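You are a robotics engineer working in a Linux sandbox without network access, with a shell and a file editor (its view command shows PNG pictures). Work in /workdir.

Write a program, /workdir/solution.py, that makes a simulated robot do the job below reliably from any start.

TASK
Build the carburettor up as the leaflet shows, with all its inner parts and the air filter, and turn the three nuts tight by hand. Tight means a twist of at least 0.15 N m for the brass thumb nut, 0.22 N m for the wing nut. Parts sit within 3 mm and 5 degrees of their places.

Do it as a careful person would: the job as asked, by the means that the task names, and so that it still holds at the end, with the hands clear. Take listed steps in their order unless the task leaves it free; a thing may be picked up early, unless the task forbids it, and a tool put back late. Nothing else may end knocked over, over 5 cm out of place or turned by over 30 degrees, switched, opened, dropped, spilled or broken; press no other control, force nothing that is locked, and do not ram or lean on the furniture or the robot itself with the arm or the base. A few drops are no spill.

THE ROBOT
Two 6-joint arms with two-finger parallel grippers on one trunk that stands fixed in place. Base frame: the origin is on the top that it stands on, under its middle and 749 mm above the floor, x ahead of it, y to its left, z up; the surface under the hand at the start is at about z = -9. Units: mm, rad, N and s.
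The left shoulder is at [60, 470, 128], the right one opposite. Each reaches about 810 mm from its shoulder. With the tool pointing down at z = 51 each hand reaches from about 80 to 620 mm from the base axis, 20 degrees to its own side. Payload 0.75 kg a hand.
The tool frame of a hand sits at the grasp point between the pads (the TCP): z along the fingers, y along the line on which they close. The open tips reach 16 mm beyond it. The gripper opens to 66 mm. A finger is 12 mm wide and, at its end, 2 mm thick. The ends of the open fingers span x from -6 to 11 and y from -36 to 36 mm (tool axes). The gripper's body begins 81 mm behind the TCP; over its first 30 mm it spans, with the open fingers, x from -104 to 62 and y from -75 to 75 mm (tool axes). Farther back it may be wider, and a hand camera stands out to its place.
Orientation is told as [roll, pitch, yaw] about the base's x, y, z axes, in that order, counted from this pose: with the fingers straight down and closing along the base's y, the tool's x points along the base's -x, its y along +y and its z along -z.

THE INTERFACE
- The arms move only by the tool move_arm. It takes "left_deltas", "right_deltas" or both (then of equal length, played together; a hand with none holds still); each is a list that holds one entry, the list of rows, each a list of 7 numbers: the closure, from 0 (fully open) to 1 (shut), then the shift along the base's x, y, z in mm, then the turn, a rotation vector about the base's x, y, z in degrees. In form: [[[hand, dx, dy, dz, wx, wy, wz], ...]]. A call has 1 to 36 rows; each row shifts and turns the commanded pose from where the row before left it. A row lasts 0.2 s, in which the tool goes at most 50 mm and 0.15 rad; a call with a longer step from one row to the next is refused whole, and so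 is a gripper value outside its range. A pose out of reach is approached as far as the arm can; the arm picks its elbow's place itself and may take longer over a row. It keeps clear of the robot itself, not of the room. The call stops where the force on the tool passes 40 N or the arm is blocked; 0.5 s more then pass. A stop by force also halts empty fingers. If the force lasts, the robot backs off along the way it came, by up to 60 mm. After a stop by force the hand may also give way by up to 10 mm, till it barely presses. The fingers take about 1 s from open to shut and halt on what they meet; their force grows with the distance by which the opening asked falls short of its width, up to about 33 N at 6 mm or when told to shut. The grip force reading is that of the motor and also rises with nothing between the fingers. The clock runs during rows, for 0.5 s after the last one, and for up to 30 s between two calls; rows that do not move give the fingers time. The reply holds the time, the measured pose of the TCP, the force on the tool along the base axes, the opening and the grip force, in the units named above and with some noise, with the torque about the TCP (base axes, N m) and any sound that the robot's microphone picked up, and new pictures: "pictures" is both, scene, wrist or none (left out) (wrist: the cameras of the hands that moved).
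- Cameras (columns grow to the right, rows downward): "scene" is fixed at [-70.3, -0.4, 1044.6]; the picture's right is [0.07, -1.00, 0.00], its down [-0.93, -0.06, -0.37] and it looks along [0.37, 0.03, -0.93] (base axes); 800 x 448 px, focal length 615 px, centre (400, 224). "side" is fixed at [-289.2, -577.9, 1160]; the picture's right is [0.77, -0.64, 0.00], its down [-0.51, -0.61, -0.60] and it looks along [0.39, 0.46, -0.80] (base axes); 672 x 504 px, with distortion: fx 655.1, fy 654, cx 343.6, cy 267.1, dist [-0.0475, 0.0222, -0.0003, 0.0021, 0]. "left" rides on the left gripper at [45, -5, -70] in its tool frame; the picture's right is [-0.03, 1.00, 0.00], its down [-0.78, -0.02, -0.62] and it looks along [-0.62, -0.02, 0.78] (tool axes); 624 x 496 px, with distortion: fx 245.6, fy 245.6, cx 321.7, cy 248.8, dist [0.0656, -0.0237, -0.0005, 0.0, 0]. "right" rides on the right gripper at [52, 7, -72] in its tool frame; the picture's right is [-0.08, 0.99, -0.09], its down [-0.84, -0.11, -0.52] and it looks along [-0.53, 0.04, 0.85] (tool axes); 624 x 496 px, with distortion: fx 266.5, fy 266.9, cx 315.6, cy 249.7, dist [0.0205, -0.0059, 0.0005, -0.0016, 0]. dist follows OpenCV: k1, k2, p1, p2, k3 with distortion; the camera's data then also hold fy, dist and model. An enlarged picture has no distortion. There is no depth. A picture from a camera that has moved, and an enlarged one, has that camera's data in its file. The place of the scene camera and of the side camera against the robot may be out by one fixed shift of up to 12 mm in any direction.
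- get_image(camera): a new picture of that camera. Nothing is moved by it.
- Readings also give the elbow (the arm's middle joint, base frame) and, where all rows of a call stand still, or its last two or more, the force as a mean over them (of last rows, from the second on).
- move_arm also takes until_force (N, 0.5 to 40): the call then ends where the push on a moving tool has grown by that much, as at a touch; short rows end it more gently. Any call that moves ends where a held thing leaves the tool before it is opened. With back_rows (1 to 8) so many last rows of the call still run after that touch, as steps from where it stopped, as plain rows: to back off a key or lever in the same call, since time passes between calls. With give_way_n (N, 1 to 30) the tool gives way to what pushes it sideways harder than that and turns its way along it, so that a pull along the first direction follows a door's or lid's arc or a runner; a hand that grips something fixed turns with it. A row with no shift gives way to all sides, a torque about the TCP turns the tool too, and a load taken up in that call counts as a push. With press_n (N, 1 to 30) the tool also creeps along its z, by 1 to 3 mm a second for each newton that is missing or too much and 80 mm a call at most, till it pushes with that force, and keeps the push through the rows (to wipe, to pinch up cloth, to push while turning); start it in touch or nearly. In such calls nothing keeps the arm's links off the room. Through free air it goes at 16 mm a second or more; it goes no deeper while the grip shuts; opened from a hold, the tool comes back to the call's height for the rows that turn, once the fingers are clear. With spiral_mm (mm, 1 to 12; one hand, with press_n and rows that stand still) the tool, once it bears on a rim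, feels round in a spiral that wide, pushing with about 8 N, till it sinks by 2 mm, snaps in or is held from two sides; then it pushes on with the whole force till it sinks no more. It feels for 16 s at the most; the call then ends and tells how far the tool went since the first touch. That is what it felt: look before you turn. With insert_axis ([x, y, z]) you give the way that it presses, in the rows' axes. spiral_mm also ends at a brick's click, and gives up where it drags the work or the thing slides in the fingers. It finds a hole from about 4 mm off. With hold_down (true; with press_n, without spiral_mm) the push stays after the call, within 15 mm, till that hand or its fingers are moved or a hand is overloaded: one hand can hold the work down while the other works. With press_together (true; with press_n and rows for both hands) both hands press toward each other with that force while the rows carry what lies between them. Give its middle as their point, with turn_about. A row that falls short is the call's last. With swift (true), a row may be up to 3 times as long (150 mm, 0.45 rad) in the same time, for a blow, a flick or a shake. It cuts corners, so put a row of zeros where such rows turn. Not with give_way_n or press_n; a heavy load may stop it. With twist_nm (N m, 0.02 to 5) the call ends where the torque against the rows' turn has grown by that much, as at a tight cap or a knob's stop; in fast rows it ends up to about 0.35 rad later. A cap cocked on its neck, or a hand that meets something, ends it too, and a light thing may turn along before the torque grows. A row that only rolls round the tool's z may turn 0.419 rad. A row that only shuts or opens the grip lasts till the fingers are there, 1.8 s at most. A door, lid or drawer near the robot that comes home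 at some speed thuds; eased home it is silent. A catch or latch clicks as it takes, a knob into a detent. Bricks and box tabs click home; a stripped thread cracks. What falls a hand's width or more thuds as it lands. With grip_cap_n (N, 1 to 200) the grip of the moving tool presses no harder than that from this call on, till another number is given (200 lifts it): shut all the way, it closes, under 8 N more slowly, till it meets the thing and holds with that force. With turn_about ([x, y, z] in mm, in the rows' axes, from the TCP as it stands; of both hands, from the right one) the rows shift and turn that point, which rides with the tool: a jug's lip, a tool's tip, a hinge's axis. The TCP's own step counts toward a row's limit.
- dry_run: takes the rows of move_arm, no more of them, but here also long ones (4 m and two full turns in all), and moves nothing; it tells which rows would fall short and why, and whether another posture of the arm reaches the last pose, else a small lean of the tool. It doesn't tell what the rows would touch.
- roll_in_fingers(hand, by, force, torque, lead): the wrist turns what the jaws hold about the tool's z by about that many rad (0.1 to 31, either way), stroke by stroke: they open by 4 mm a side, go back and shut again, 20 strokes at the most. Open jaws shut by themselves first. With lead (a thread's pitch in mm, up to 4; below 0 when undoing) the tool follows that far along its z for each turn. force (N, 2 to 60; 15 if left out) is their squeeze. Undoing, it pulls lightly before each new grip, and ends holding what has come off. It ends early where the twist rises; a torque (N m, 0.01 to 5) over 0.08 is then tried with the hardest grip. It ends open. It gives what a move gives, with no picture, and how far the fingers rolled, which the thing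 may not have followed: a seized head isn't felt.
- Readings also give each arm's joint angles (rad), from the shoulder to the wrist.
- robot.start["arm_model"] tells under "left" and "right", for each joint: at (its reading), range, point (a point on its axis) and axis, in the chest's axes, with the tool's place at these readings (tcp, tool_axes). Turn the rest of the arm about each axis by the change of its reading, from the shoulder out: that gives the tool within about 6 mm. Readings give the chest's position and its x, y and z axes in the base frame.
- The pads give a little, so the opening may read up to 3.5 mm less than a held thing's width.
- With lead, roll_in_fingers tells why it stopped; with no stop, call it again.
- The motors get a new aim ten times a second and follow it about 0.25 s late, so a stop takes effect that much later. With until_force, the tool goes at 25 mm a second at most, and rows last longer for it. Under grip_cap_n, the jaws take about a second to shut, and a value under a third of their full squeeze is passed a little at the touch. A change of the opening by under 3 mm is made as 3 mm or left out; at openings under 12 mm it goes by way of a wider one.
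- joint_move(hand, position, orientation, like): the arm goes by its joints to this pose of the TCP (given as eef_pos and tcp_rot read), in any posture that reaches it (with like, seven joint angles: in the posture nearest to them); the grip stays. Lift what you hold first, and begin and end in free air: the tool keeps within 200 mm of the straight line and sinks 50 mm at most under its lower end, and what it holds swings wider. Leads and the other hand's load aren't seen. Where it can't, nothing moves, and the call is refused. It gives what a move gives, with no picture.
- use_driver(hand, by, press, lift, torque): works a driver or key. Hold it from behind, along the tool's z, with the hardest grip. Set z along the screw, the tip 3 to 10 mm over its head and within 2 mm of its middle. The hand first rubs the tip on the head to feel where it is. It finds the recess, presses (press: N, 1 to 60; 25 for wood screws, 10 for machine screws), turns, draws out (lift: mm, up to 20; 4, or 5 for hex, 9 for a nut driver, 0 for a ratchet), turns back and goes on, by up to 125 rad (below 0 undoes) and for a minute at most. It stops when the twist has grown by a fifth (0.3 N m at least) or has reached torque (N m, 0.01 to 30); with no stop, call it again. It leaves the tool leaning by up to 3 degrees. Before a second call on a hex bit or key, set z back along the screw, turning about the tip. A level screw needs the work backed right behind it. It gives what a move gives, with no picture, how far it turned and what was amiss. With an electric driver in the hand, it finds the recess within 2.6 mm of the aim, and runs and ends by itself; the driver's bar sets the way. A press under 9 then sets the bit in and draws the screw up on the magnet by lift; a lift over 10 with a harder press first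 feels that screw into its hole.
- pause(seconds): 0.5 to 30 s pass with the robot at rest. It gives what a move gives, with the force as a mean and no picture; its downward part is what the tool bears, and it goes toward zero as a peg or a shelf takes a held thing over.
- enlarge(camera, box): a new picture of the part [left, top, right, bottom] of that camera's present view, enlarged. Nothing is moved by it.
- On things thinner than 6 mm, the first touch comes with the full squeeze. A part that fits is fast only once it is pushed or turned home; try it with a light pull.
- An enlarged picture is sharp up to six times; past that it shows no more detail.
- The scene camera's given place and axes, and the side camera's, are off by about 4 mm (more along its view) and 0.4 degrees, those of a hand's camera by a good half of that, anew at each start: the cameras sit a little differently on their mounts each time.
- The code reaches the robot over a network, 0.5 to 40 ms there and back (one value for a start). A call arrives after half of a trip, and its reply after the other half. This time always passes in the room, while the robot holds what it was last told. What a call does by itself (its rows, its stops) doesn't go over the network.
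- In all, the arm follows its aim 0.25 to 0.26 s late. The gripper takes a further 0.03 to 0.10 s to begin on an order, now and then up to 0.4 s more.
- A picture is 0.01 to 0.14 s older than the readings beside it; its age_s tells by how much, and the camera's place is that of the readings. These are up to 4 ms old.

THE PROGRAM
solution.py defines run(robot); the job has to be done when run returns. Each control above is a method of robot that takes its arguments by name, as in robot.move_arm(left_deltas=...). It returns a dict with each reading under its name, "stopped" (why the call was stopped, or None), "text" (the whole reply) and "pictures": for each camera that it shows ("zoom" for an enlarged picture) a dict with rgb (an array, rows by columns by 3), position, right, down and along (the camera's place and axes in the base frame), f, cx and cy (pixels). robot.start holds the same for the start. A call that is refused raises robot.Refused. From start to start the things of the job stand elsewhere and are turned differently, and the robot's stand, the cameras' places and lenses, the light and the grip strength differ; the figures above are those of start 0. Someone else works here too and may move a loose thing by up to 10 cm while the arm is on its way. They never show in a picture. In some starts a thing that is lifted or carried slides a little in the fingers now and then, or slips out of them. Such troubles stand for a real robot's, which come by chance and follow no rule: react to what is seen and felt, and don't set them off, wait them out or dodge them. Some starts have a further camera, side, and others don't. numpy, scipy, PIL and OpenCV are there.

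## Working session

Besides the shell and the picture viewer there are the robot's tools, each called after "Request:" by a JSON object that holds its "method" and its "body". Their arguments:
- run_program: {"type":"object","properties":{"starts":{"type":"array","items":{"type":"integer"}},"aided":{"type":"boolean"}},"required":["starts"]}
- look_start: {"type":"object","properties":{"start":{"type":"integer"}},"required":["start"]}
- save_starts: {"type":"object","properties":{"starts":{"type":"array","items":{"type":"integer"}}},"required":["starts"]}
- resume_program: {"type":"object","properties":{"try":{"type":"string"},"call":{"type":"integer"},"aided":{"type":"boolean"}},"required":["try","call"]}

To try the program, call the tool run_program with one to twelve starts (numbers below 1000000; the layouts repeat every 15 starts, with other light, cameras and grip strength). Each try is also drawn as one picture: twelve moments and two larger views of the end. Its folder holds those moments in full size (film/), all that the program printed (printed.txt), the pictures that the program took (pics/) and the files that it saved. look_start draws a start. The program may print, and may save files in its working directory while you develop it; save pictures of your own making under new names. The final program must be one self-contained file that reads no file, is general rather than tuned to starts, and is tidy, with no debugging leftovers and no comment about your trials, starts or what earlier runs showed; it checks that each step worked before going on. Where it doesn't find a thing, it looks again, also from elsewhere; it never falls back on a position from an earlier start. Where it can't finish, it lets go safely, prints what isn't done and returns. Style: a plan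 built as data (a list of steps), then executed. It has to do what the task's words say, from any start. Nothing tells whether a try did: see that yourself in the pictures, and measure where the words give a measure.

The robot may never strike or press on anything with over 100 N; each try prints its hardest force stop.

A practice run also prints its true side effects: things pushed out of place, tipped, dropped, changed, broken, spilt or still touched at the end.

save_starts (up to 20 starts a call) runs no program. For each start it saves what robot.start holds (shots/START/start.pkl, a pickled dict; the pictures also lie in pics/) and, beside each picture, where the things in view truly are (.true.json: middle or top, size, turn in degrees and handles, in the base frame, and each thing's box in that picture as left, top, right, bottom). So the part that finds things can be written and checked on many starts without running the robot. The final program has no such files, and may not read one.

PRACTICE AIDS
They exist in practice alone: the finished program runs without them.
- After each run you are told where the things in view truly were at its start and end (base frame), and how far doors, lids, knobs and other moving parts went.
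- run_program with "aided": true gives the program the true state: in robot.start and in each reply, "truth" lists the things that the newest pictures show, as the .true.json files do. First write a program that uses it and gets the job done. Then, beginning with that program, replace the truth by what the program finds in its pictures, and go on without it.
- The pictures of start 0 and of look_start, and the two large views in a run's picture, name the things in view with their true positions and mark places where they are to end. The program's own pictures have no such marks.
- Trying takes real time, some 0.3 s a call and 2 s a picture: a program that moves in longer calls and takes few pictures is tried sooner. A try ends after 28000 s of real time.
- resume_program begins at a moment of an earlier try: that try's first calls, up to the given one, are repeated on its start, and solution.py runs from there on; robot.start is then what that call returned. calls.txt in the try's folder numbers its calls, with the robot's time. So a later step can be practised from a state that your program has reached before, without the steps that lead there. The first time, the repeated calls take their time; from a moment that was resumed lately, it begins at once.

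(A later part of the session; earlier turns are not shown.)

Request:
{"method": "run_program", "body": {"starts": [1], "aided": true}}

```text
start 1: the program ran to its end; ended at 0 s after 8 calls; force stops 0; side effects: none; picture: runs/002_start1/film.png
truly, at the start (base frame, mm): brass emulsion tube middle [216.0, 371.0, 14.0], turned -103.0 degrees; brass emulsion tube middle [208.0, 338.0, 14.0], turned -103.0 degrees; pump spring middle [200.0, 304.0, 4.0], turned -103.0 degrees; pump plunger middle [192.0, 270.0, 7.0], turned -103.0 degrees; fuel strainer middle [140.0, 368.0, 10.0], turned -88.0 degrees; grey choke tube middle [122.0, 164.0, 7.0], turned -102.0 degrees; grey choke tube middle [140.0, 305.0, 7.0], turned -79.0 degrees; booster venturi middle [287.0, 381.0, 0.0], turned -105.0 degrees; booster venturi middle [306.0, 466.0, 0.0], turned -92.0 degrees; brass float middle [380.0, 223.0, 8.0], turned -119.0 degrees; green gasket middle [150.0, -63.0, 5.0], turned -111.0 degrees; top cover middle [50.0, -249.0, 29.0], turned -110.0 degrees; filter element middle [389.0, 387.0, 11.0], turned -94.0 degrees; filter lid middle [281.0, -81.0, 1.0], turned -108.0 degrees; brass thumb nut middle [384.0, -154.0, 2.0], turned -142.0 degrees; brass thumb nut middle [352.0, -250.0, 2.0], turned -86.0 degrees
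truly, at the end (base frame, mm): brass emulsion tube middle [216.0, 371.0, 14.0], turned -103.0 degrees; brass emulsion tube middle [208.0, 338.0, 14.0], turned -103.0 degrees; pump spring middle [200.0, 304.0, 4.0], turned -103.0 degrees; pump plunger middle [192.0, 270.0, 7.0], turned -103.0 degrees; fuel strainer middle [140.0, 368.0, 10.0], turned -88.0 degrees; grey choke tube middle [122.0, 164.0, 7.0], turned -102.0 degrees; grey choke tube middle [140.0, 305.0, 7.0], turned -79.0 degrees; booster venturi middle [287.0, 381.0, 0.0], turned -105.0 degrees; booster venturi middle [306.0, 466.0, 0.0], turned -92.0 degrees; brass float middle [380.0, 223.0, 8.0], turned -119.0 degrees; green gasket middle [150.0, -63.0, 5.0], turned -111.0 degrees; top cover middle [50.0, -249.0, 29.0], turned -110.0 degrees; filter element middle [389.0, 387.0, 11.0], turned -94.0 degrees; filter lid middle [281.0, -81.0, 1.0], turned -108.0 degrees; brass thumb nut middle [384.0, -154.0, 2.0], turned -142.0 degrees; brass thumb nut middle [352.0, -250.0, 2.0], turned -86.0 degrees
'position': array([-180.1,  195.3, 1113.1]), 'right': array([-0.2936, -0.9559,  0.    ]), 'down': array([-0.8847,  0.2717, -0.3788]), 'along': array([ 0.3621, -0.1112, -0.9255]), 'f': 2938.6, 'cx': 957.5, 'cy': 1065.2, 'age_s': 0.023, 'rgb': (448, 800, 3)} 4.98 times; it has an f, cx and cy of its own None
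leaf2 {'position': array([-180.1,  195.3, 1113.1]), 'right': array([-0.2936, -0.9559,  0.    ]), 'down': array([-0.8847,  0.2717, -0.3788]), 'along': array([ 0.3621, -0.1112, -0.9255]), 'f': 2644.7, 'cx': 444.8, 'cy': 958.7, 'age_s': 0.04, 'rgb': (448, 800, 3)} 4.48 times; it has an f, cx and cy of its own None
leaf3 {'position': array([-180.1,  195.3, 1113.1]), 'right': array([-0.2936, -0.9559,  0.    ]), 'down': array([-0.8847,  0.2717, -0.3788]), 'along': array([ 0.3621, -0.1112, -0.9255]), 'f': 2938.6, 'cx': 957.5, 'cy': 816.4, 'age_s': 0.023, 'rgb': (448, 800, 3)} 4.98 times; it has an f, cx and cy of its own None
leaf4 {'position': array([-180.1,  195.3, 1113.1]), 'right': array([-0.2936, -0.9559,  0.    ]), 'down': array([-0.8847,  0.2717, -0.3788]), 'along': array([ 0.3621, -0.1112, -0.9255]), 'f': 2644.7, 'cx': 444.8, 'cy': 734.7, 'age_s': 0.04, 'rgb': (448, 800, 3)} 4.48 times; it has an f, cx and cy of its own None
body {'position': array([-180.1,  195.3, 1113.1]), 'right': array([-0.2936, -0.9559,  0.    ]), 'down': array([-0.8847,  0.2717, -0.3788]), 'along': array([ 0.3621, -0.1112, -0.9255]), 'f': 3305.9, 'cx': 540.0, 'cy': 134.4, 'age_s': 0.047, 'rgb': (448, 800, 3)} 5.60 times; it has an f, cx and cy of its own None
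rack {'position': array([-180.1,  195.3, 1113.1]), 'right': array([-0.2936, -0.9559,  0.    ]), 'down': array([-0.8847,  0.2717, -0.3788]), 'along': array([ 0.3621, -0.1112, -0.9255]), 'f': 2938.6, 'cx': 997.3, 'cy': -29.9, 'age_s': 0.04, 'rgb': (448, 800, 3)} 4.98 times; it has an f, cx and cy of its own None
left {'position': array([-180.1,  195.3, 1113.1]), 'right': array([-0.2936, -0.9559,  0.    ]), 'down': array([-0.8847,  0.2717, -0.3788]), 'along': array([ 0.3621, -0.1112, -0.9255]), 'f': 2404.3, 'cx': 1051.6, 'cy': 260.7, 'age_s': 0.023, 'rgb': (448, 800, 3)} 4.07 times; it has an f, cx and cy of its own None
right {'position': array([-180.1,  195.3, 1113.1]), 'right': array([-0.2936, -0.9559,  0.    ]), 'down': array([-0.8847,  0.2717, -0.3788]), 'along': array([ 0.3621, -0.1112, -0.9255]), 'f': 1889.1, 'cx': 112.0, 'cy': 236.8, 'age_s': 0.04, 'rgb': (448, 800, 3)} 3.20 times; it has an f, cx and cy of its own None
```

```bash
cd /workdir; ls -R runs/002_start1; cd runs/002_start1; cat calls.txt; python3 -c "
import cv2,numpy as np
r=lambda n:cv2.imread(n+'.png')
cv2.imwrite('../../v/a.png',np.vstack([np.hstack([r('leaf1'),r('leaf2')]),np.hstack([r('leaf3'),r('leaf4')])]))
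cv2.imwrite('../../v/b.png',np.vstack([np.hstack([r('body'),r('rack')]),np.hstack([r('left'),r('right')])]))
"
```

```text
runs/002_start1:
body.png
calls.txt
film
film.png
leaf1.png
leaf2.png
leaf3.png
leaf4.png
left.png
pics
printed.txt
rack.png
right.png
solution.py

runs/002_start1/film:
00_0s.png
01_0s.png
02_0s.png
03_0s.png
04_0s.png
05_0s.png
06_0s.png
07_0s.png
08_0s.png
09_0s.png
10_0s.png
11_0s.png

runs/002_start1/pics:
000_left.json
000_left.png
000_right.json
000_right.png
000_scene.json
000_scene.png
000_side.json
000_side.png
001_zoom.json
001_zoom.png
002_zoom.json
002_zoom.png
003_zoom.json
003_zoom.png
004_zoom.json
004_zoom.png
005_zoom.json
005_zoom.png
006_zoom.json
006_zoom.png
007_zoom.json
007_zoom.png
008_zoom.json
008_zoom.png
1 0.1 s enlarge
2 0.1 s enlarge
3 0.2 s enlarge
4 0.2 s enlarge
5 0.2 s enlarge
6 0.3 s enlarge
7 0.4 s enlarge
8 0.4 s enlarge
```

View /workdir/v/a.png

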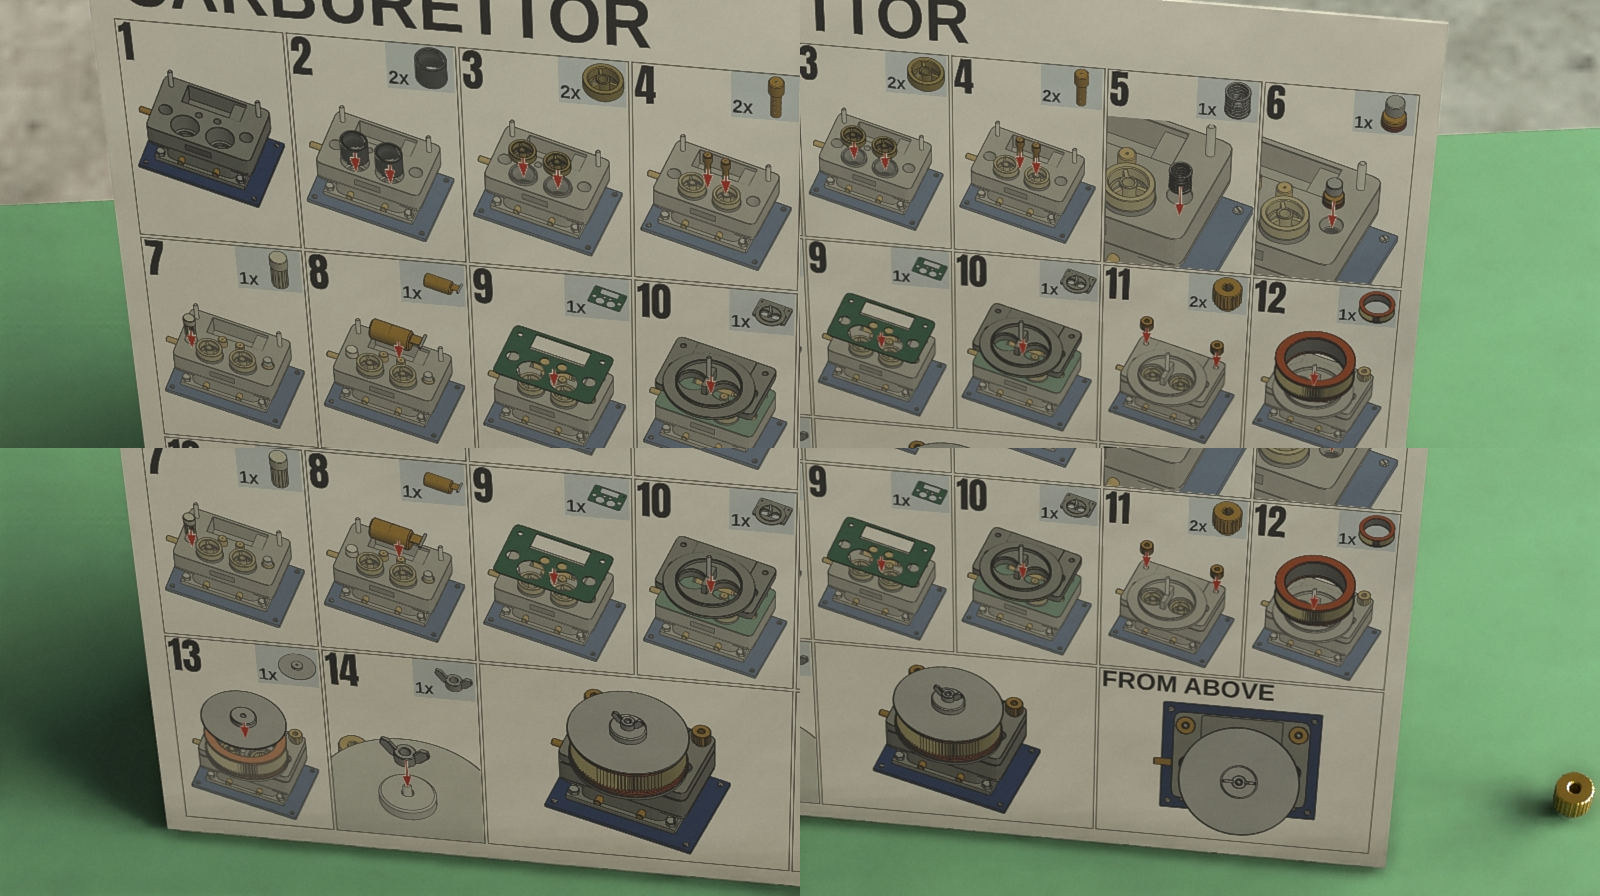

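View /workdir/v/b.png

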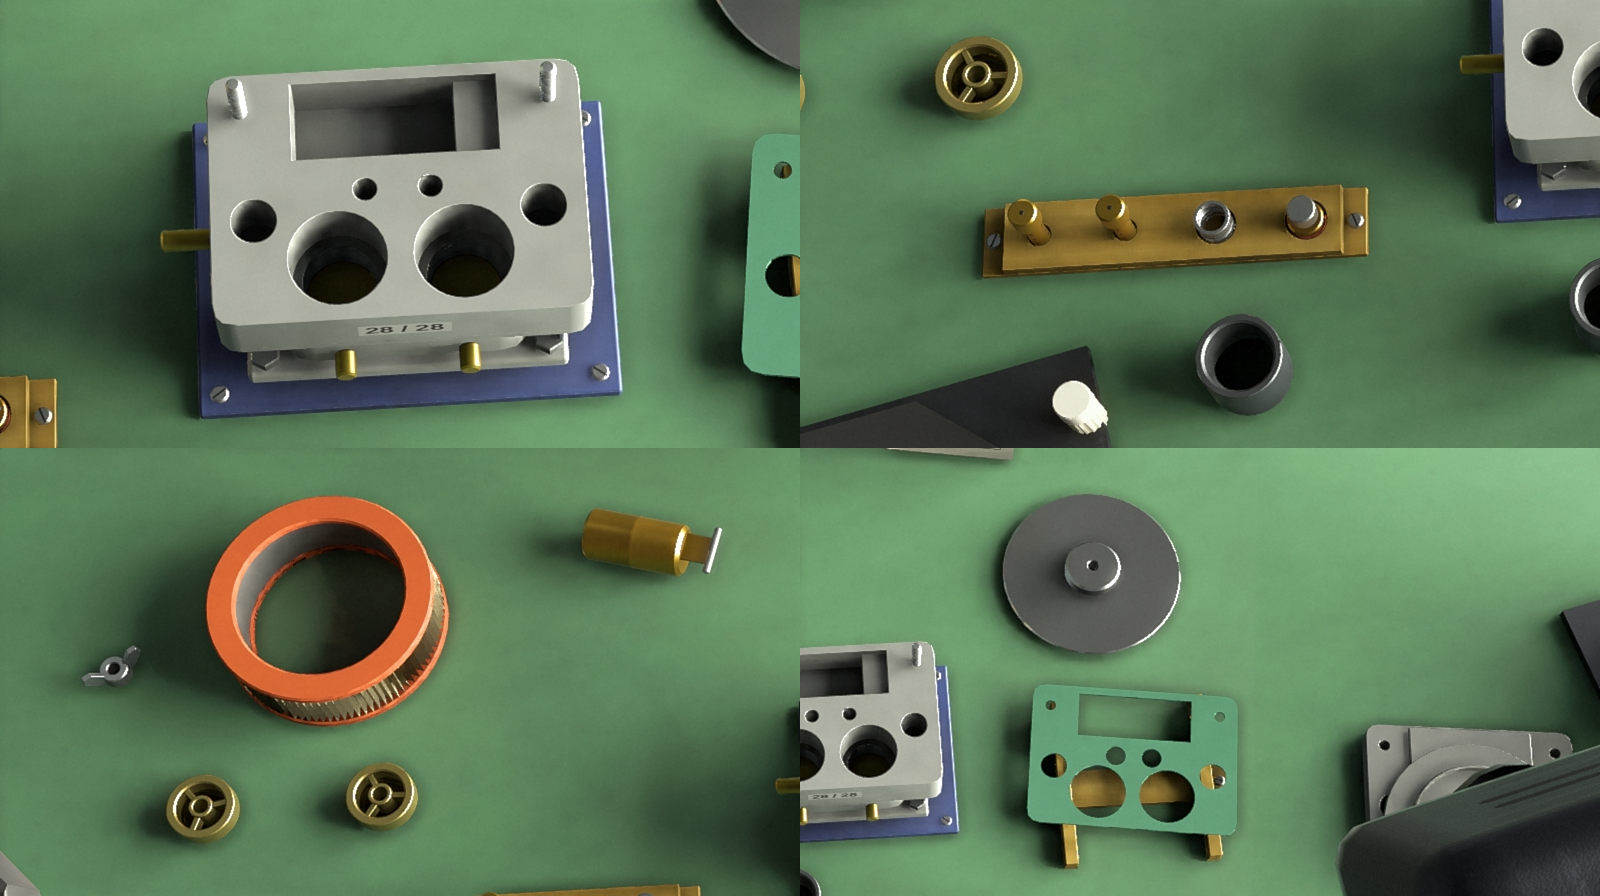

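View /workdir/runs/002_start1/film.png

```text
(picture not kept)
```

Request:
{"method": "save_starts", "body": {"starts": [15,16,17,18,19,20,21,22,23,24,25,26,27,28,29,31,34,39,44,59]}}

```text
shots/15: start.pkl, pics/000_scene.true.json, pics/000_right.true.json, pics/000_left.true.json, pics/000_side.true.json
shots/16: start.pkl, pics/000_scene.true.json, pics/000_right.true.json, pics/000_left.true.json, pics/000_side.true.json
shots/17: start.pkl, pics/000_scene.true.json, pics/000_right.true.json, pics/000_left.true.json, pics/000_side.true.json
shots/18: start.pkl, pics/000_scene.true.json, pics/000_right.true.json, pics/000_left.true.json, pics/000_side.true.json
shots/19: start.pkl, pics/000_scene.true.json, pics/000_right.true.json, pics/000_left.true.json, pics/000_side.true.json
shots/20: start.pkl, pics/000_scene.true.json, pics/000_right.true.json, pics/000_left.true.json, pics/000_side.true.json
shots/21: start.pkl, pics/000_scene.true.json, pics/000_right.true.json, pics/000_left.true.json, pics/000_side.true.json
shots/22: start.pkl, pics/000_scene.true.json, pics/000_right.true.json, pics/000_left.true.json, pics/000_side.true.json
shots/23: start.pkl, pics/000_scene.true.json, pics/000_right.true.json, pics/000_left.true.json, pics/000_side.true.json
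shots/24: start.pkl, pics/000_scene.true.json, pics/000_right.true.json, pics/000_left.true.json, pics/000_side.true.json
shots/25: start.pkl, pics/000_scene.true.json, pics/000_right.true.json, pics/000_left.true.json, pics/000_side.true.json
shots/26: start.pkl, pics/000_scene.true.json, pics/000_right.true.json, pics/000_left.true.json, pics/000_side.true.json
shots/27: start.pkl, pics/000_scene.true.json, pics/000_right.true.json, pics/000_left.true.json, pics/000_side.true.json
shots/28: start.pkl, pics/000_scene.true.json, pics/000_right.true.json, pics/000_left.true.json, pics/000_side.true.json
shots/29: start.pkl, pics/000_scene.true.json, pics/000_right.true.json, pics/000_left.true.json, pics/000_side.true.json
shots/31: start.pkl, pics/000_scene.true.json, pics/000_right.true.json, pics/000_left.true.json, pics/000_side.true.json
shots/34: start.pkl, pics/000_scene.true.json, pics/000_right.true.json, pics/000_left.true.json, pics/000_side.true.json
shots/39: start.pkl, pics/000_scene.true.json, pics/000_right.true.json, pics/000_left.true.json, pics/000_side.true.json
shots/44: start.pkl, pics/000_scene.true.json, pics/000_right.true.json, pics/000_left.true.json, pics/000_side.true.json
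shots/59: start.pkl, pics/000_scene.true.json, pics/000_right.true.json, pics/000_left.true.json, pics/000_side.true.json
```

```bash
cd /workdir; python3 -c "
import json,glob,pickle,collections
for i in [0,15,1,16,31,4,19,34,9,24,39,14,29,44,59,17,18,20,21,22,23,25,26,27,28]:
    seen={}
    for f in glob.glob(f'shots/{i}/pics/*.true.json'):
        for t in json.load(open(f))['things']:
            seen[t['name']]=t
    s=pickle.load(open(f'shots/{i}/start.pkl','rb'))
    print(i,i%15,[(seen[n]['centre'],seen[n]['size'][0]) for n in ['green gasket','fuel strainer'] if n in seen],{c:(p['position'].round().tolist(),p['rgb'].shape[:2]) for c,p in s['pictures'].items() if c in('scene','side')})
"
cat > solution.py <<'E'
import numpy as np, cv2, time
def run(robot):
    def mv(rows,**k):
        t=time.time()
        r=robot.move_arm(left_deltas=[rows],**k)
        print(rows[0],len(rows),'->',r['time_s'],r['left_eef_pos'],r['left_tcp_rot'],r['left_force'],r['left_finger_gap'],r['left_joint angles'],r['stopped'],'%.2f'%(time.time()-t))
        return r
    def z(name,cam,box):
        t=time.time()
        r=robot.enlarge(camera=cam,box=box)
        p=r['pictures']['zoom']
        print(name,{k:(v if k!='rgb' else v.shape) for k,v in p.items()}, '%.2f'%(time.time()-t))
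    r=mv([[0,0,0,0,0,0,0]])
    print(r['text'], list(r))
    mv([[0,0,0,0,0,0,0]])
    mv([[0,0,0,0,0,0,0]]*36)
    mv([[0,-10,-30,-17,0,0,0]]*10)
    for i in range(3): mv([[0,0,0,0,0,0,0]])
    for ax in (1,2,3):
      for sg in (1,-1):
        for i in range(6):
            row=[0]*7; row[ax]=sg*1.0
            mv([row])
    mv([[0,0,0,0,0,0,0]],pictures='wrist')
    z('a','left',[160,20,470,270])
    mv([[0.7,0,0,0,0,0,0]],pictures='wrist')
    z('a','left',[160,20,470,270])
    z('a','side',[250,120,420,260])
E
```

```text
0 0 [([228.0, -121.0, 2.0], 137.0), ([256.0, 412.0, 9.0], 16.0)] {'scene': ([-70.0, -0.0, 1045.0], (448, 800)), 'side': ([-289.0, -578.0, 1160.0], (504, 672))}
15 0 [([228.0, -121.0, 2.0], 137.0), ([256.0, 412.0, 9.0], 16.0)] {'scene': ([-29.0, -26.0, 1082.0], (448, 800)), 'side': ([-492.0, -828.0, 826.0], (504, 672))}
1 1 [([150.0, -63.0, 5.0], 128.0), ([140.0, 368.0, 10.0], 15.0)] {'scene': ([-180.0, 195.0, 1113.0], (448, 800)), 'side': ([-574.0, -346.0, 673.0], (504, 672))}
16 1 [([150.0, -63.0, 5.0], 128.0), ([140.0, 368.0, 10.0], 15.0)] {'scene': ([116.0, 92.0, 1195.0], (448, 800)), 'side': ([-649.0, -384.0, 1143.0], (504, 672))}
31 1 [([150.0, -63.0, 5.0], 128.0), ([140.0, 368.0, 10.0], 15.0)] {'scene': ([-138.0, 139.0, 1136.0], (448, 800)), 'side': ([-747.0, -364.0, 1055.0], (504, 672))}
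4 4 [([140.0, -95.0, 6.0], 132.0), ([146.0, 337.0, 16.0], 15.0)] {'scene': ([390.0, 64.0, 1126.0], (448, 800)), 'side': ([-91.0, -462.0, 943.0], (504, 672))}
19 4 [([140.0, -95.0, 6.0], 132.0), ([146.0, 337.0, 16.0], 15.0)] {'scene': ([-72.0, -113.0, 1071.0], (448, 800)), 'side': ([-317.0, -724.0, 1102.0], (504, 672))}
34 4 [([140.0, -95.0, 6.0], 132.0), ([146.0, 337.0, 16.0], 15.0)] {'scene': ([-43.0, -88.0, 1084.0], (448, 800)), 'side': ([-311.0, -519.0, 741.0], (504, 672))}
9 9 [([200.0, -154.0, 10.0], 134.0), ([249.0, 394.0, 16.0], 15.0)] {'scene': ([32.0, -137.0, 1104.0], (448, 800)), 'side': ([-69.0, -648.0, 800.0], (504, 672))}
24 9 [([200.0, -154.0, 10.0], 134.0), ([249.0, 394.0, 16.0], 15.0)] {'scene': ([-122.0, 40.0, 1060.0], (448, 800)), 'side': ([-97.0, -572.0, 859.0], (504, 672))}
39 9 [([200.0, -154.0, 10.0], 134.0), ([249.0, 394.0, 16.0], 15.0)] {'scene': ([-25.0, 68.0, 1086.0], (448, 800)), 'side': ([-80.0, -744.0, 1181.0], (504, 672))}
14 14 [([-75.0, 126.0, -5.0], 133.0), ([176.0, 443.0, 12.0], 15.0)] {'scene': ([289.0, -137.0, 1164.0], (448, 800)), 'side': ([419.0, 1242.0, 831.0], (504, 672))}
29 14 [([-75.0, 126.0, -5.0], 133.0), ([176.0, 443.0, 12.0], 15.0)] {'scene': ([-36.0, 341.0, 1144.0], (448, 800)), 'side': ([-481.0, 11.0, 917.0], (504, 672))}
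44 14 [([-75.0, 126.0, -5.0], 133.0), ([176.0, 443.0, 12.0], 15.0)] {'scene': ([417.0, -22.0, 1172.0], (448, 800)), 'side': ([-531.0, -64.0, 784.0], (504, 672))}
59 14 [([-75.0, 126.0, -5.0], 133.0), ([176.0, 443.0, 12.0], 15.0)] {'scene': ([-116.0, 203.0, 1115.0], (448, 800)), 'side': ([254.0, 1059.0, 1118.0], (504, 672))}
17 2 [([163.0, -77.0, 4.0], 133.0), ([221.0, 472.0, 10.0], 15.0)] {'scene': ([-51.0, -55.0, 1152.0], (448, 800)), 'side': ([-453.0, -490.0, 1238.0], (504, 672))}
18 3 [([273.0, -172.0, 10.0], 131.0), ([149.0, 222.0, 16.0], 15.0)] {'scene': ([35.0, -168.0, 1050.0], (448, 800)), 'side': ([21.0, -791.0, 1168.0], (504, 672))}
20 5 [([227.0, -131.0, 10.0], 129.0), ([148.0, 377.0, 15.0], 15.0)] {'scene': ([-127.0, 25.0, 1068.0], (448, 800)), 'side': ([99.0, 782.0, 704.0], (504, 672))}
21 6 [([241.0, -126.0, 4.0], 129.0), ([203.0, 340.0, 9.0], 15.0)] {'scene': ([118.0, -167.0, 1031.0], (448, 800)), 'side': ([-139.0, 378.0, 885.0], (504, 672))}
22 7 [([258.0, -102.0, 5.0], 129.0), ([237.0, 419.0, 11.0], 15.0)] {'scene': ([111.0, 37.0, 1137.0], (448, 800)), 'side': ([-202.0, -546.0, 776.0], (504, 672))}
23 8 [([240.0, -125.0, 4.0], 131.0), ([92.0, 273.0, 10.0], 15.0)] {'scene': ([34.0, -80.0, 1126.0], (448, 800)), 'side': ([-170.0, -574.0, 819.0], (504, 672))}
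25 10 [([236.0, -94.0, 2.0], 135.0), ([50.0, 327.0, 8.0], 15.0)] {'scene': ([155.0, -51.0, 1165.0], (448, 800)), 'side': ([-220.0, -622.0, 764.0], (504, 672))}
26 11 [([263.0, -196.0, 5.0], 134.0), ([93.0, 240.0, 11.0], 15.0)] {'scene': ([127.0, -186.0, 1086.0], (448, 800)), 'side': ([-319.0, 467.0, 693.0], (504, 672))}
27 12 [([214.0, -144.0, 6.0], 131.0), ([240.0, 377.0, 11.0], 15.0)] {'scene': ([51.0, -75.0, 1117.0], (448, 800)), 'side': ([-225.0, -524.0, 826.0], (504, 672))}
28 13 [([245.0, -239.0, 8.0], 135.0), ([289.0, 322.0, 14.0], 15.0)] {'scene': ([-15.0, -212.0, 1038.0], (448, 800)), 'side': ([-219.0, 390.0, 794.0], (504, 672))}
```

Request:
{"method": "run_program", "body": {"starts": [1], "aided": true}}

```text
start 1: the program ran to its end; ended at 42 s after 48 calls; force stops 0; side effects: none; picture: runs/004_start1/film.png
truly, at the start (base frame, mm): brass emulsion tube middle [216.0, 371.0, 14.0], turned -103.0 degrees; brass emulsion tube middle [208.0, 338.0, 14.0], turned -103.0 degrees; pump spring middle [200.0, 304.0, 4.0], turned -103.0 degrees; pump plunger middle [192.0, 270.0, 7.0], turned -103.0 degrees; fuel strainer middle [140.0, 368.0, 10.0], turned -88.0 degrees; grey choke tube middle [122.0, 164.0, 7.0], turned -102.0 degrees; grey choke tube middle [140.0, 305.0, 7.0], turned -79.0 degrees; booster venturi middle [287.0, 381.0, 0.0], turned -105.0 degrees; booster venturi middle [306.0, 466.0, 0.0], turned -92.0 degrees; brass float middle [380.0, 223.0, 8.0], turned -119.0 degrees; green gasket middle [150.0, -63.0, 5.0], turned -111.0 degrees; top cover middle [50.0, -249.0, 29.0], turned -110.0 degrees; filter element middle [389.0, 387.0, 11.0], turned -94.0 degrees; filter lid middle [281.0, -81.0, 1.0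], turned -108.0 degrees; brass thumb nut middle [384.0, -154.0, 2.0], turned -142.0 degrees; brass thumb nut middle [352.0, -250.0, 2.0], turned -86.0 degrees
truly, at the end (base frame, mm): brass emulsion tube middle [216.0, 371.0, 14.0], turned -103.0 degrees; brass emulsion tube middle [208.0, 338.0, 14.0], turned -103.0 degrees; pump spring middle [200.0, 304.0, 4.0], turned -103.0 degrees; pump plunger middle [192.0, 270.0, 7.0], turned -103.0 degrees; fuel strainer middle [140.0, 368.0, 10.0], turned -88.0 degrees; grey choke tube middle [122.0, 164.0, 7.0], turned -102.0 degrees; grey choke tube middle [140.0, 305.0, 7.0], turned -79.0 degrees; booster venturi middle [287.0, 381.0, 0.0], turned -105.0 degrees; booster venturi middle [306.0, 466.0, 0.0], turned -92.0 degrees; brass float middle [380.0, 223.0, 8.0], turned -119.0 degrees; green gasket middle [150.0, -63.0, 5.0], turned -111.0 degrees; top cover middle [50.0, -249.0, 29.0], turned -110.0 degrees; filter element middle [389.0, 387.0, 11.0], turned -94.0 degrees; filter lid middle [281.0, -81.0, 1.0], turned -108.0 degrees; brass thumb nut middle [384.0, -154.0, 2.0], turned -142.0 degrees; brass thumb nut middle [352.0, -250.0, 2.0], turned -86.0 degrees
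 0] 1 -> 34.2 [257.1, 121.8, 129.4] [0.012, 0.001, 0.002] [-3.0, 4.9, -3.3] 66.1 [1.058, 0.187, 0.0, 1.665, -0.003, 1.302, 1.059] None 0.35
[0, 0, 0, 1.0, 0, 0, 0] 1 -> 34.9 [256.9, 122.3, 129.5] [0.014, 0.002, 0.001] [-2.2, 4.7, -2.6] 66.1 [1.058, 0.187, 0.0, 1.663, -0.003, 1.307, 1.059] None 0.34
[0, 0, 0, 1.0, 0, 0, 0] 1 -> 35.6 [257.1, 121.5, 130.6] [0.012, 0.002, 0.002] [-1.0, 4.3, -0.9] 66.1 [1.058, 0.187, 0.0, 1.66, -0.003, 1.307, 1.059] None 0.48
[0, 0, 0, -1.0, 0, 0, 0] 1 -> 36.4 [257.1, 121.5, 130.6] [0.012, 0.002, 0.002] [-1.4, 2.8, -2.4] 66.1 [1.058, 0.187, 0.0, 1.66, -0.003, 1.307, 1.059] None 0.33
[0, 0, 0, -1.0, 0, 0, 0] 1 -> 37.1 [257.1, 121.5, 130.6] [0.012, 0.002, 0.002] [-0.6, 3.1, -0.6] 66.1 [1.058, 0.187, 0.0, 1.66, -0.003, 1.307, 1.059] None 0.33
[0, 0, 0, -1.0, 0, 0, 0] 1 -> 37.8 [257.1, 121.5, 130.6] [0.012, 0.002, 0.002] [0.1, 1.6, 0.7] 66.1 [1.058, 0.187, 0.0, 1.66, -0.003, 1.307, 1.059] None 0.33
[0, 0, 0, -1.0, 0, 0, 0] 1 -> 38.5 [257.2, 121.3, 130.6] [0.012, 0.002, 0.002] [0.3, 0.4, 2.2] 66.1 [1.058, 0.187, 0.0, 1.66, -0.003, 1.307, 1.059] None 0.33
[0, 0, 0, -1.0, 0, 0, 0] 1 -> 39.2 [257.2, 121.3, 130.6] [0.012, 0.002, 0.002] [0.7, 0.1, 1.5] 66.1 [1.058, 0.187, 0.0, 1.66, -0.003, 1.307, 1.059] None 0.32
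[0, 0, 0, -1.0, 0, 0, 0] 1 -> 40.0 [257.4, 120.9, 129.8] [0.009, 0.0, 0.002] [1.5, -1.9, 2.6] 66.1 [1.058, 0.187, 0.0, 1.663, -0.003, 1.3, 1.059] None 0.33
[0, 0, 0, 0, 0, 0, 0] 1 -> 40.7 [257.4, 120.9, 129.8] [0.009, 0.0, 0.002] [1.1, -2.5, 2.8] 66.1 [1.058, 0.187, 0.0, 1.663, -0.003, 1.3, 1.059] None 0.97
a {'position': array([209.4, 118.3, 202.9]), 'right': array([-0.0129,  0.9988,  0.0487]), 'down': array([ 0.7801, -0.0204,  0.6253]), 'along': array([ 0.6255,  0.0461, -0.7789]), 'f': 459.0, 'cx': 313.6, 'cy': 439.4, 'age_s': 0.05, 'rgb': (497, 624, 3)} 0.42
[0.7, 0, 0, 0, 0, 0, 0] 1 -> 42.1 [257.4, 120.9, 129.8] [0.009, 0.0, 0.002] [0.8, -1.5, 2.5] 19.8 [1.058, 0.187, 0.0, 1.663, -0.003, 1.3, 1.059] None 0.96
a {'position': array([209.4, 118.3, 202.9]), 'right': array([-0.0128,  0.9988,  0.0487]), 'down': array([ 0.7801, -0.0204,  0.6253]), 'along': array([ 0.6255,  0.0461, -0.7789]), 'f': 459.0, 'cx': 313.6, 'cy': 439.4, 'age_s': 0.052, 'rgb': (497, 624, 3)} 0.37
a {'position': array([-574.5, -346.1,  672.6]), 'right': array([ 0.4128, -0.9108,  0.    ]), 'down': array([-0.5018, -0.2274, -0.8346]), 'along': array([ 0.7601,  0.3445, -0.5509]), 'f': 1713.0, 'cx': 359.3, 'cy': 473.8, 'age_s': 0.024, 'rgb': (506, 672, 3)} 0.47
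```

```bash
cd /workdir; cat runs/004_start1/printed.txt | cut -c1-220; ls runs/004_start1/pics; python3 -c "
import cv2,numpy as np
r=lambda n:cv2.imread('runs/004_start1/pics/'+n+'.png')[:496]
cv2.imwrite('v/a.png',np.vstack([np.hstack([r('001_left'),r('002_zoom')]),np.hstack([r('003_left'),r('004_zoom')])]))
"
```

```text
[0, 0, 0, 0, 0, 0, 0] 1 -> 0.8 [358.4, 419.6, 298.1] [0.003, 0.007, 0.0] [-0.3, -1.4, 1.0] 66.1 [0.168, -0.159, 0.0, 1.513, -0.002, 1.796, 0.168] None 0.36
time_s: 0.8
left_eef_pos: [358.4, 419.6, 298.1]
left_tcp_rot: [0.003, 0.007, 0.0]
left_force: [-0.3, -1.4, 1.0]
left_mean force: [0.43, -0.39, 0.09]
left_ft_torque: [0.04, 0.03, -0.02]
left_finger_gap: 66.1
left_grasp_force: 0.0
left_joint angles: [0.168, -0.159, 0.0, 1.513, -0.002, 1.796, 0.168]
left_elbow: [70.8, 468.1, 434.1]
right_eef_pos: [395.1, -470.2, 204.4]
right_tcp_rot: [-0.002, 0.012, 0.0]
right_force: [1.7, 0.2, 0.5]
right_mean force: [1.2, 0.25, 0.91]
right_ft_torque: [-0.04, 0.06, 0.0]
right_finger_gap: 66.1
right_grasp_force: 0.1
right_joint angles: [0.002, -0.068, 0.0, 1.73, -0.002, 1.492, 0.002]
right_elbow: [98.9, -469.9, 431.0]
left joints allow a turn about the tool's z of: [3.142, -2.793]
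chest position: [-0.0, -0.2, 128.1]
chest axes: [[1.0, 0.0, 0.0], [0.0, 1.0, 0.0], [0.0, 0.0, 1.0]] ['stopped', 'text', 'time_s', 'left_eef_pos', 'left_tcp_rot', 'left_force', 'left_mean force', 'left_ft_torque', 'left_finger_gap', 'left_grasp_force', 'lef
[0, 0, 0, 0, 0, 0, 0] 1 -> 1.5 [358.4, 419.6, 298.1] [0.003, 0.007, 0.0] [0.4, -0.2, 1.1] 66.1 [0.168, -0.159, 0.0, 1.513, -0.002, 1.796, 0.168] None 0.32
[0, 0, 0, 0, 0, 0, 0] 36 -> 9.2 [358.4, 419.6, 298.1] [0.003, 0.007, 0.0] [0.5, -0.2, 0.6] 66.1 [0.168, -0.159, 0.0, 1.513, -0.002, 1.796, 0.168] None 2.86
[0, -10, -30, -17, 0, 0, 0] 10 -> 11.7 [256.6, 126.3, 127.3] [0.014, 0.002, 0.002] [-3.3, 5.6, -1.1] 66.1 [1.052, 0.176, 0.0, 1.684, -0.003, 1.293, 1.054] None 1.30
[0, 0, 0, 0, 0, 0, 0] 1 -> 12.4 [256.5, 125.2, 126.9] [0.014, 0.002, 0.002] [-3.5, 6.4, -0.5] 66.1 [1.054, 0.18, 0.0, 1.682, -0.003, 1.293, 1.056] None 0.33
[0, 0, 0, 0, 0, 0, 0] 1 -> 13.2 [256.5, 125.2, 127.0] [0.014, 0.002, 0.002] [-4.0, 5.9, -0.4] 66.1 [1.054, 0.18, 0.0, 1.682, -0.003, 1.293, 1.056] None 0.33
[0, 0, 0, 0, 0, 0, 0] 1 -> 13.9 [256.5, 125.2, 127.0] [0.014, 0.002, 0.002] [-3.3, 6.0, 0.1] 66.1 [1.054, 0.18, 0.0, 1.682, -0.003, 1.293, 1.056] None 0.33
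[0, 1.0, 0, 0, 0, 0, 0] 1 -> 14.6 [256.6, 124.9, 127.3] [0.013, 0.002, 0.002] [-2.9, 6.6, -0.5] 66.1 [1.054, 0.18, 0.0, 1.681, -0.003, 1.293, 1.056] None 0.35
[0, 1.0, 0, 0, 0, 0, 0] 1 -> 15.3 [256.9, 124.4, 127.7] [0.011, 0.0, 0.002] [-4.2, 6.1, -0.7] 66.1 [1.054, 0.18, 0.0, 1.679, -0.003, 1.293, 1.056] None 0.47
[0, 1.0, 0, 0, 0, 0, 0] 1 -> 16.1 [257.1, 124.1, 128.2] [0.008, 0.0, 0.002] [-3.5, 5.7, -1.4] 66.1 [1.054, 0.18, 0.0, 1.677, -0.003, 1.293, 1.056] None 0.32
[0, 1.0, 0, 0, 0, 0, 0] 1 -> 16.8 [258.7, 122.6, 128.7] [0.007, -0.002, 0.002] [-4.4, 6.3, -2.4] 66.1 [1.054, 0.183, 0.0, 1.67, -0.003, 1.293, 1.056] None 0.33
[0, 1.0, 0, 0, 0, 0, 0] 1 -> 17.5 [259.2, 122.3, 128.6] [0.007, -0.002, 0.002] [-4.4, 5.7, -1.8] 66.1 [1.052, 0.185, 0.0, 1.669, -0.003, 1.293, 1.054] None 0.33
[0, 1.0, 0, 0, 0, 0, 0] 1 -> 18.2 [259.5, 122.1, 128.5] [0.007, -0.002, 0.002] [-3.7, 6.0, -1.6] 66.1 [1.052, 0.187, 0.0, 1.669, -0.003, 1.293, 1.054] None 0.31
[0, -1.0, 0, 0, 0, 0, 0] 1 -> 19.0 [259.5, 122.1, 128.5] [0.007, -0.002, 0.002] [-4.3, 6.5, -1.3] 66.1 [1.052, 0.187, 0.0, 1.669, -0.003, 1.293, 1.054] None 0.31
[0, -1.0, 0, 0, 0, 0, 0] 1 -> 19.7 [259.5, 122.1, 128.5] [0.007, -0.002, 0.002] [-3.4, 4.7, -1.7] 66.1 [1.052, 0.187, 0.0, 1.669, -0.003, 1.293, 1.054] None 0.32
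[0, -1.0, 0, 0, 0, 0, 0] 1 -> 20.4 [259.5, 122.1, 128.5] [0.007, -0.002, 0.002] [-0.9, 3.8, -0.2] 66.1 [1.052, 0.187, 0.0, 1.669, -0.003, 1.293, 1.054] None 0.48
[0, -1.0, 0, 0, 0, 0, 0] 1 -> 21.1 [259.5, 122.1, 128.5] [0.007, -0.002, 0.002] [-1.2, 2.7, 0.1] 66.1 [1.052, 0.187, 0.0, 1.667, -0.003, 1.293, 1.054] None 0.32
[0, -1.0, 0, 0, 0, 0, 0] 1 -> 21.9 [258.3, 121.4, 128.6] [0.007, -0.002, 0.002] [-0.8, 3.1, 0.7] 66.1 [1.056, 0.187, 0.0, 1.667, -0.003, 1.293, 1.058] None 0.32
[0, -1.0, 0, 0, 0, 0, 0] 1 -> 22.6 [257.7, 121.1, 128.3] [0.007, -0.002, 0.002] [-0.9, 1.0, 1.0] 66.1 [1.058, 0.187, 0.0, 1.667, -0.003, 1.293, 1.059] None 0.32
[0, 0, 1.0, 0, 0, 0, 0] 1 -> 23.3 [257.2, 120.8, 128.3] [0.007, -0.002, 0.002] [1.1, -0.7, 1.7] 66.1 [1.059, 0.187, 0.0, 1.667, -0.003, 1.293, 1.061] None 0.33
[0, 0, 1.0, 0, 0, 0, 0] 1 -> 24.0 [257.0, 120.9, 128.1] [0.007, -0.002, 0.002] [0.6, -2.9, 2.1] 66.1 [1.059, 0.187, 0.0, 1.669, -0.003, 1.293, 1.061] None 0.33
[0, 0, 1.0, 0, 0, 0, 0] 1 -> 24.8 [256.6, 121.4, 127.4] [0.01, 0.0, 0.002] [1.9, -2.5, 2.2] 66.1 [1.059, 0.187, 0.0, 1.67, -0.003, 1.293, 1.061] None 0.33
[0, 0, 1.0, 0, 0, 0, 0] 1 -> 25.5 [255.9, 123.3, 125.6] [0.016, 0.004, 0.002] [2.1, -4.9, 1.9] 66.1 [1.059, 0.187, 0.0, 1.677, -0.003, 1.293, 1.061] None 0.47
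[0, 0, 1.0, 0, 0, 0, 0] 1 -> 26.2 [255.4, 124.7, 124.2] [0.019, 0.005, 0.002] [1.7, -5.3, 1.4] 66.1 [1.058, 0.187, 0.0, 1.682, -0.003, 1.293, 1.059] None 0.34
[0, 0, 1.0, 0, 0, 0, 0] 1 -> 26.9 [255.6, 125.2, 123.9] [0.021, 0.007, 0.002] [1.5, -4.3, 1.0] 66.1 [1.056, 0.187, 0.0, 1.684, -0.003, 1.293, 1.058] None 0.32
[0, 0, -1.0, 0, 0, 0, 0] 1 -> 27.7 [255.6, 125.2, 123.8] [0.021, 0.007, 0.002] [1.3, -2.7, 1.4] 66.1 [1.056, 0.187, 0.0, 1.684, -0.003, 1.293, 1.058] None 0.34
[0, 0, -1.0, 0, 0, 0, 0] 1 -> 28.4 [255.6, 125.2, 123.8] [0.021, 0.007, 0.002] [-1.4, 2.3, -1.0] 66.1 [1.056, 0.187, 0.0, 1.684, -0.003, 1.293, 1.058] None 0.32
[0, 0, -1.0, 0, 0, 0, 0] 1 -> 29.1 [255.9, 124.8, 124.3] [0.019, 0.005, 0.002] [-1.9, 4.9, -2.7] 66.1 [1.056, 0.187, 0.0, 1.682, -0.003, 1.293, 1.058] None 0.32
[0, 0, -1.0, 0, 0, 0, 0] 1 -> 29.8 [256.2, 124.7, 124.4] [0.019, 0.005, 0.002] [-3.0, 5.0, -1.6] 66.1 [1.056, 0.187, 0.0, 1.681, -0.003, 1.293, 1.058] None 0.31
[0, 0, -1.0, 0, 0, 0, 0] 1 -> 30.6 [256.5, 124.2, 124.9] [0.016, 0.004, 0.002] [-2.8, 4.6, -2.2] 66.1 [1.056, 0.187, 0.0, 1.679, -0.003, 1.293, 1.058] None 0.46
[0, 0, -1.0, 0, 0, 0, 0] 1 -> 31.3 [257.1, 122.7, 126.5] [0.012, 0.001, 0.002] [-2.3, 5.7, -2.1] 66.1 [1.056, 0.187, 0.0, 1.674, -0.003, 1.293, 1.058] None 0.33
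[0, 0, 0, 1.0, 0, 0, 0] 1 -> 32.0 [256.6, 122.3, 126.5] [0.012, 0.001, 0.002] [-2.4, 4.7, -2.3] 66.1 [1.058, 0.187, 0.0, 1.674, -0.003, 1.293, 1.059] None 0.34
[0, 0, 0, 1.0, 0, 0, 0] 1 -> 32.7 [257.2, 122.0, 128.3] [0.012, 0.001, 0.002] [-2.6, 4.9, -2.5] 66.1 [1.058, 0.187, 0.0, 1.669, -0.003, 1.299, 1.059] None 0.35
[0, 0, 0, 1.0, 0, 0, 0] 1 -> 33.5 [257.0, 121.9, 129.0] [0.012, 0.001, 0.002] [-2.5, 5.0, -1.9] 66.1 [1.058, 0.187, 0.0, 1.665, -0.003, 1.302, 1.059] None 0.34
[0, 0, 0, 1.0, 0, 0, 0] 1 -> 34.2 [257.1, 121.8, 129.4] [0.012, 0.001, 0.002] [-3.0, 4.9, -3.3] 66.1 [1.058, 0.187, 0.0, 1.665, -0.003, 1.302, 1.059] None 0.35
[0, 0, 0, 1.0, 0, 0, 0] 1 -> 34.9 [256.9, 122.3, 129.5] [0.014, 0.002, 0.001] [-2.2, 4.7, -2.6] 66.1 [1.058, 0.187, 0.0, 1.663, -0.003, 1.307, 1.059] None 0.34
[0, 0, 0, 1.0, 0, 0, 0] 1 -> 35.6 [257.1, 121.5, 130.6] [0.012, 0.002, 0.002] [-1.0, 4.3, -0.9] 66.1 [1.058, 0.187, 0.0, 1.66, -0.003, 1.307, 1.059] None 0.48
[0, 0, 0, -1.0, 0, 0, 0] 1 -> 36.4 [257.1, 121.5, 130.6] [0.012, 0.002, 0.002] [-1.4, 2.8, -2.4] 66.1 [1.058, 0.187, 0.0, 1.66, -0.003, 1.307, 1.059] None 0.33
[0, 0, 0, -1.0, 0, 0, 0] 1 -> 37.1 [257.1, 121.5, 130.6] [0.012, 0.002, 0.002] [-0.6, 3.1, -0.6] 66.1 [1.058, 0.187, 0.0, 1.66, -0.003, 1.307, 1.059] None 0.33
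[0, 0, 0, -1.0, 0, 0, 0] 1 -> 37.8 [257.1, 121.5, 130.6] [0.012, 0.002, 0.002] [0.1, 1.6, 0.7] 66.1 [1.058, 0.187, 0.0, 1.66, -0.003, 1.307, 1.059] None 0.33
[0, 0, 0, -1.0, 0, 0, 0] 1 -> 38.5 [257.2, 121.3, 130.6] [0.012, 0.002, 0.002] [0.3, 0.4, 2.2] 66.1 [1.058, 0.187, 0.0, 1.66, -0.003, 1.307, 1.059] None 0.33
[0, 0, 0, -1.0, 0, 0, 0] 1 -> 39.2 [257.2, 121.3, 130.6] [0.012, 0.002, 0.002] [0.7, 0.1, 1.5] 66.1 [1.058, 0.187, 0.0, 1.66, -0.003, 1.307, 1.059] None 0.32
[0, 0, 0, -1.0, 0, 0, 0] 1 -> 40.0 [257.4, 120.9, 129.8] [0.009, 0.0, 0.002] [1.5, -1.9, 2.6] 66.1 [1.058, 0.187, 0.0, 1.663, -0.003, 1.3, 1.059] None 0.33
[0, 0, 0, 0, 0, 0, 0] 1 -> 40.7 [257.4, 120.9, 129.8] [0.009, 0.0, 0.002] [1.1, -2.5, 2.8] 66.1 [1.058, 0.187, 0.0, 1.663, -0.003, 1.3, 1.059] None 0.97
a {'position': array([209.4, 118.3, 202.9]), 'right': array([-0.0129,  0.9988,  0.0487]), 'down': array([ 0.7801, -0.0204,  0.6253]), 'along': array([ 0.6255,  0.0461, -0.7789]), 'f': 459.0, 'cx': 313.6, 'cy': 439.4, 'ag
[0.7, 0, 0, 0, 0, 0, 0] 1 -> 42.1 [257.4, 120.9, 129.8] [0.009, 0.0, 0.002] [0.8, -1.5, 2.5] 19.8 [1.058, 0.187, 0.0, 1.663, -0.003, 1.3, 1.059] None 0.96
a {'position': array([209.4, 118.3, 202.9]), 'right': array([-0.0128,  0.9988,  0.0487]), 'down': array([ 0.7801, -0.0204,  0.6253]), 'along': array([ 0.6255,  0.0461, -0.7789]), 'f': 459.0, 'cx': 313.6, 'cy': 439.4, 'ag
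a {'position': array([-574.5, -346.1,  672.6]), 'right': array([ 0.4128, -0.9108,  0.    ]), 'down': array([-0.5018, -0.2274, -0.8346]), 'along': array([ 0.7601,  0.3445, -0.5509]), 'f': 1713.0, 'cx': 359.3, 'cy': 473.8,
000_left.json
000_left.png
000_right.json
000_right.png
000_scene.json
000_scene.png
000_side.json
000_side.png
051_left.json
051_left.png
052_zoom.json
052_zoom.png
053_left.json
053_left.png
054_zoom.json
054_zoom.png
055_zoom.json
055_zoom.png[ WARN:0@0.005] global loadsave.cpp:275 findDecoder imread_('runs/004_start1/pics/001_left.png'): can't open/read file: check file path/integrity
Traceback (most recent call last):
  File "<string>", line 4, in <module>
    cv2.imwrite('v/a.png',np.vstack([np.hstack([r('001_left'),r('002_zoom')]),np.hstack([r('003_left'),r('004_zoom')])]))
                                                ~^^^^^^^^^^^^
  File "<string>", line 3, in <lambda>
    r=lambda n:cv2.imread('runs/004_start1/pics/'+n+'.png')[:496]
               ~~~~~~~~~~~~~~~~~~~~~~~~~~~~~~~~~~~~~~~~~~~~^^^^^^
TypeError: 'NoneType' object is not subscriptable
```

```bash
cd /workdir; cat > m.py <<'E'
#!/usr/bin/env python3
"""montage: m.py out cols [scale] files..."""
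import sys,cv2,numpy as np,os
out,cols=sys.argv[1],int(sys.argv[2]); fs=sys.argv[3:]; sc=1
try: sc=float(fs[0]); fs=fs[1:]
except ValueError: pass
ims=[]
for f in fs:
    m=cv2.imread(f)
    if m is None: print('missing',f); continue
    if sc!=1: m=cv2.resize(m,None,fx=sc,fy=sc,interpolation=cv2.INTER_AREA if sc<1 else cv2.INTER_CUBIC)
    t=f.replace('runs/','').replace('/pics','').replace('.png','').replace('.jpg','')[-40:]
    cv2.putText(m,t,(4,14),0,.45,(0,0,0),3); cv2.putText(m,t,(4,14),0,.45,(0,255,255),1)
    ims.append(m)
h=max(m.shape[0] for m in ims); w=max(m.shape[1] for m in ims)
rows=-(-len(ims)//cols)
M=np.zeros((rows*h,cols*w,3),np.uint8)
for i,m in enumerate(ims): M[i//cols*h:i//cols*h+m.shape[0],i%cols*w:i%cols*w+m.shape[1]]=m
cv2.imwrite('/workdir/v/'+out+'.png',M)
E
chmod +x m.py; ./m.py a 3 runs/004_start1/pics/05*.png
```

```text
(no output)
```

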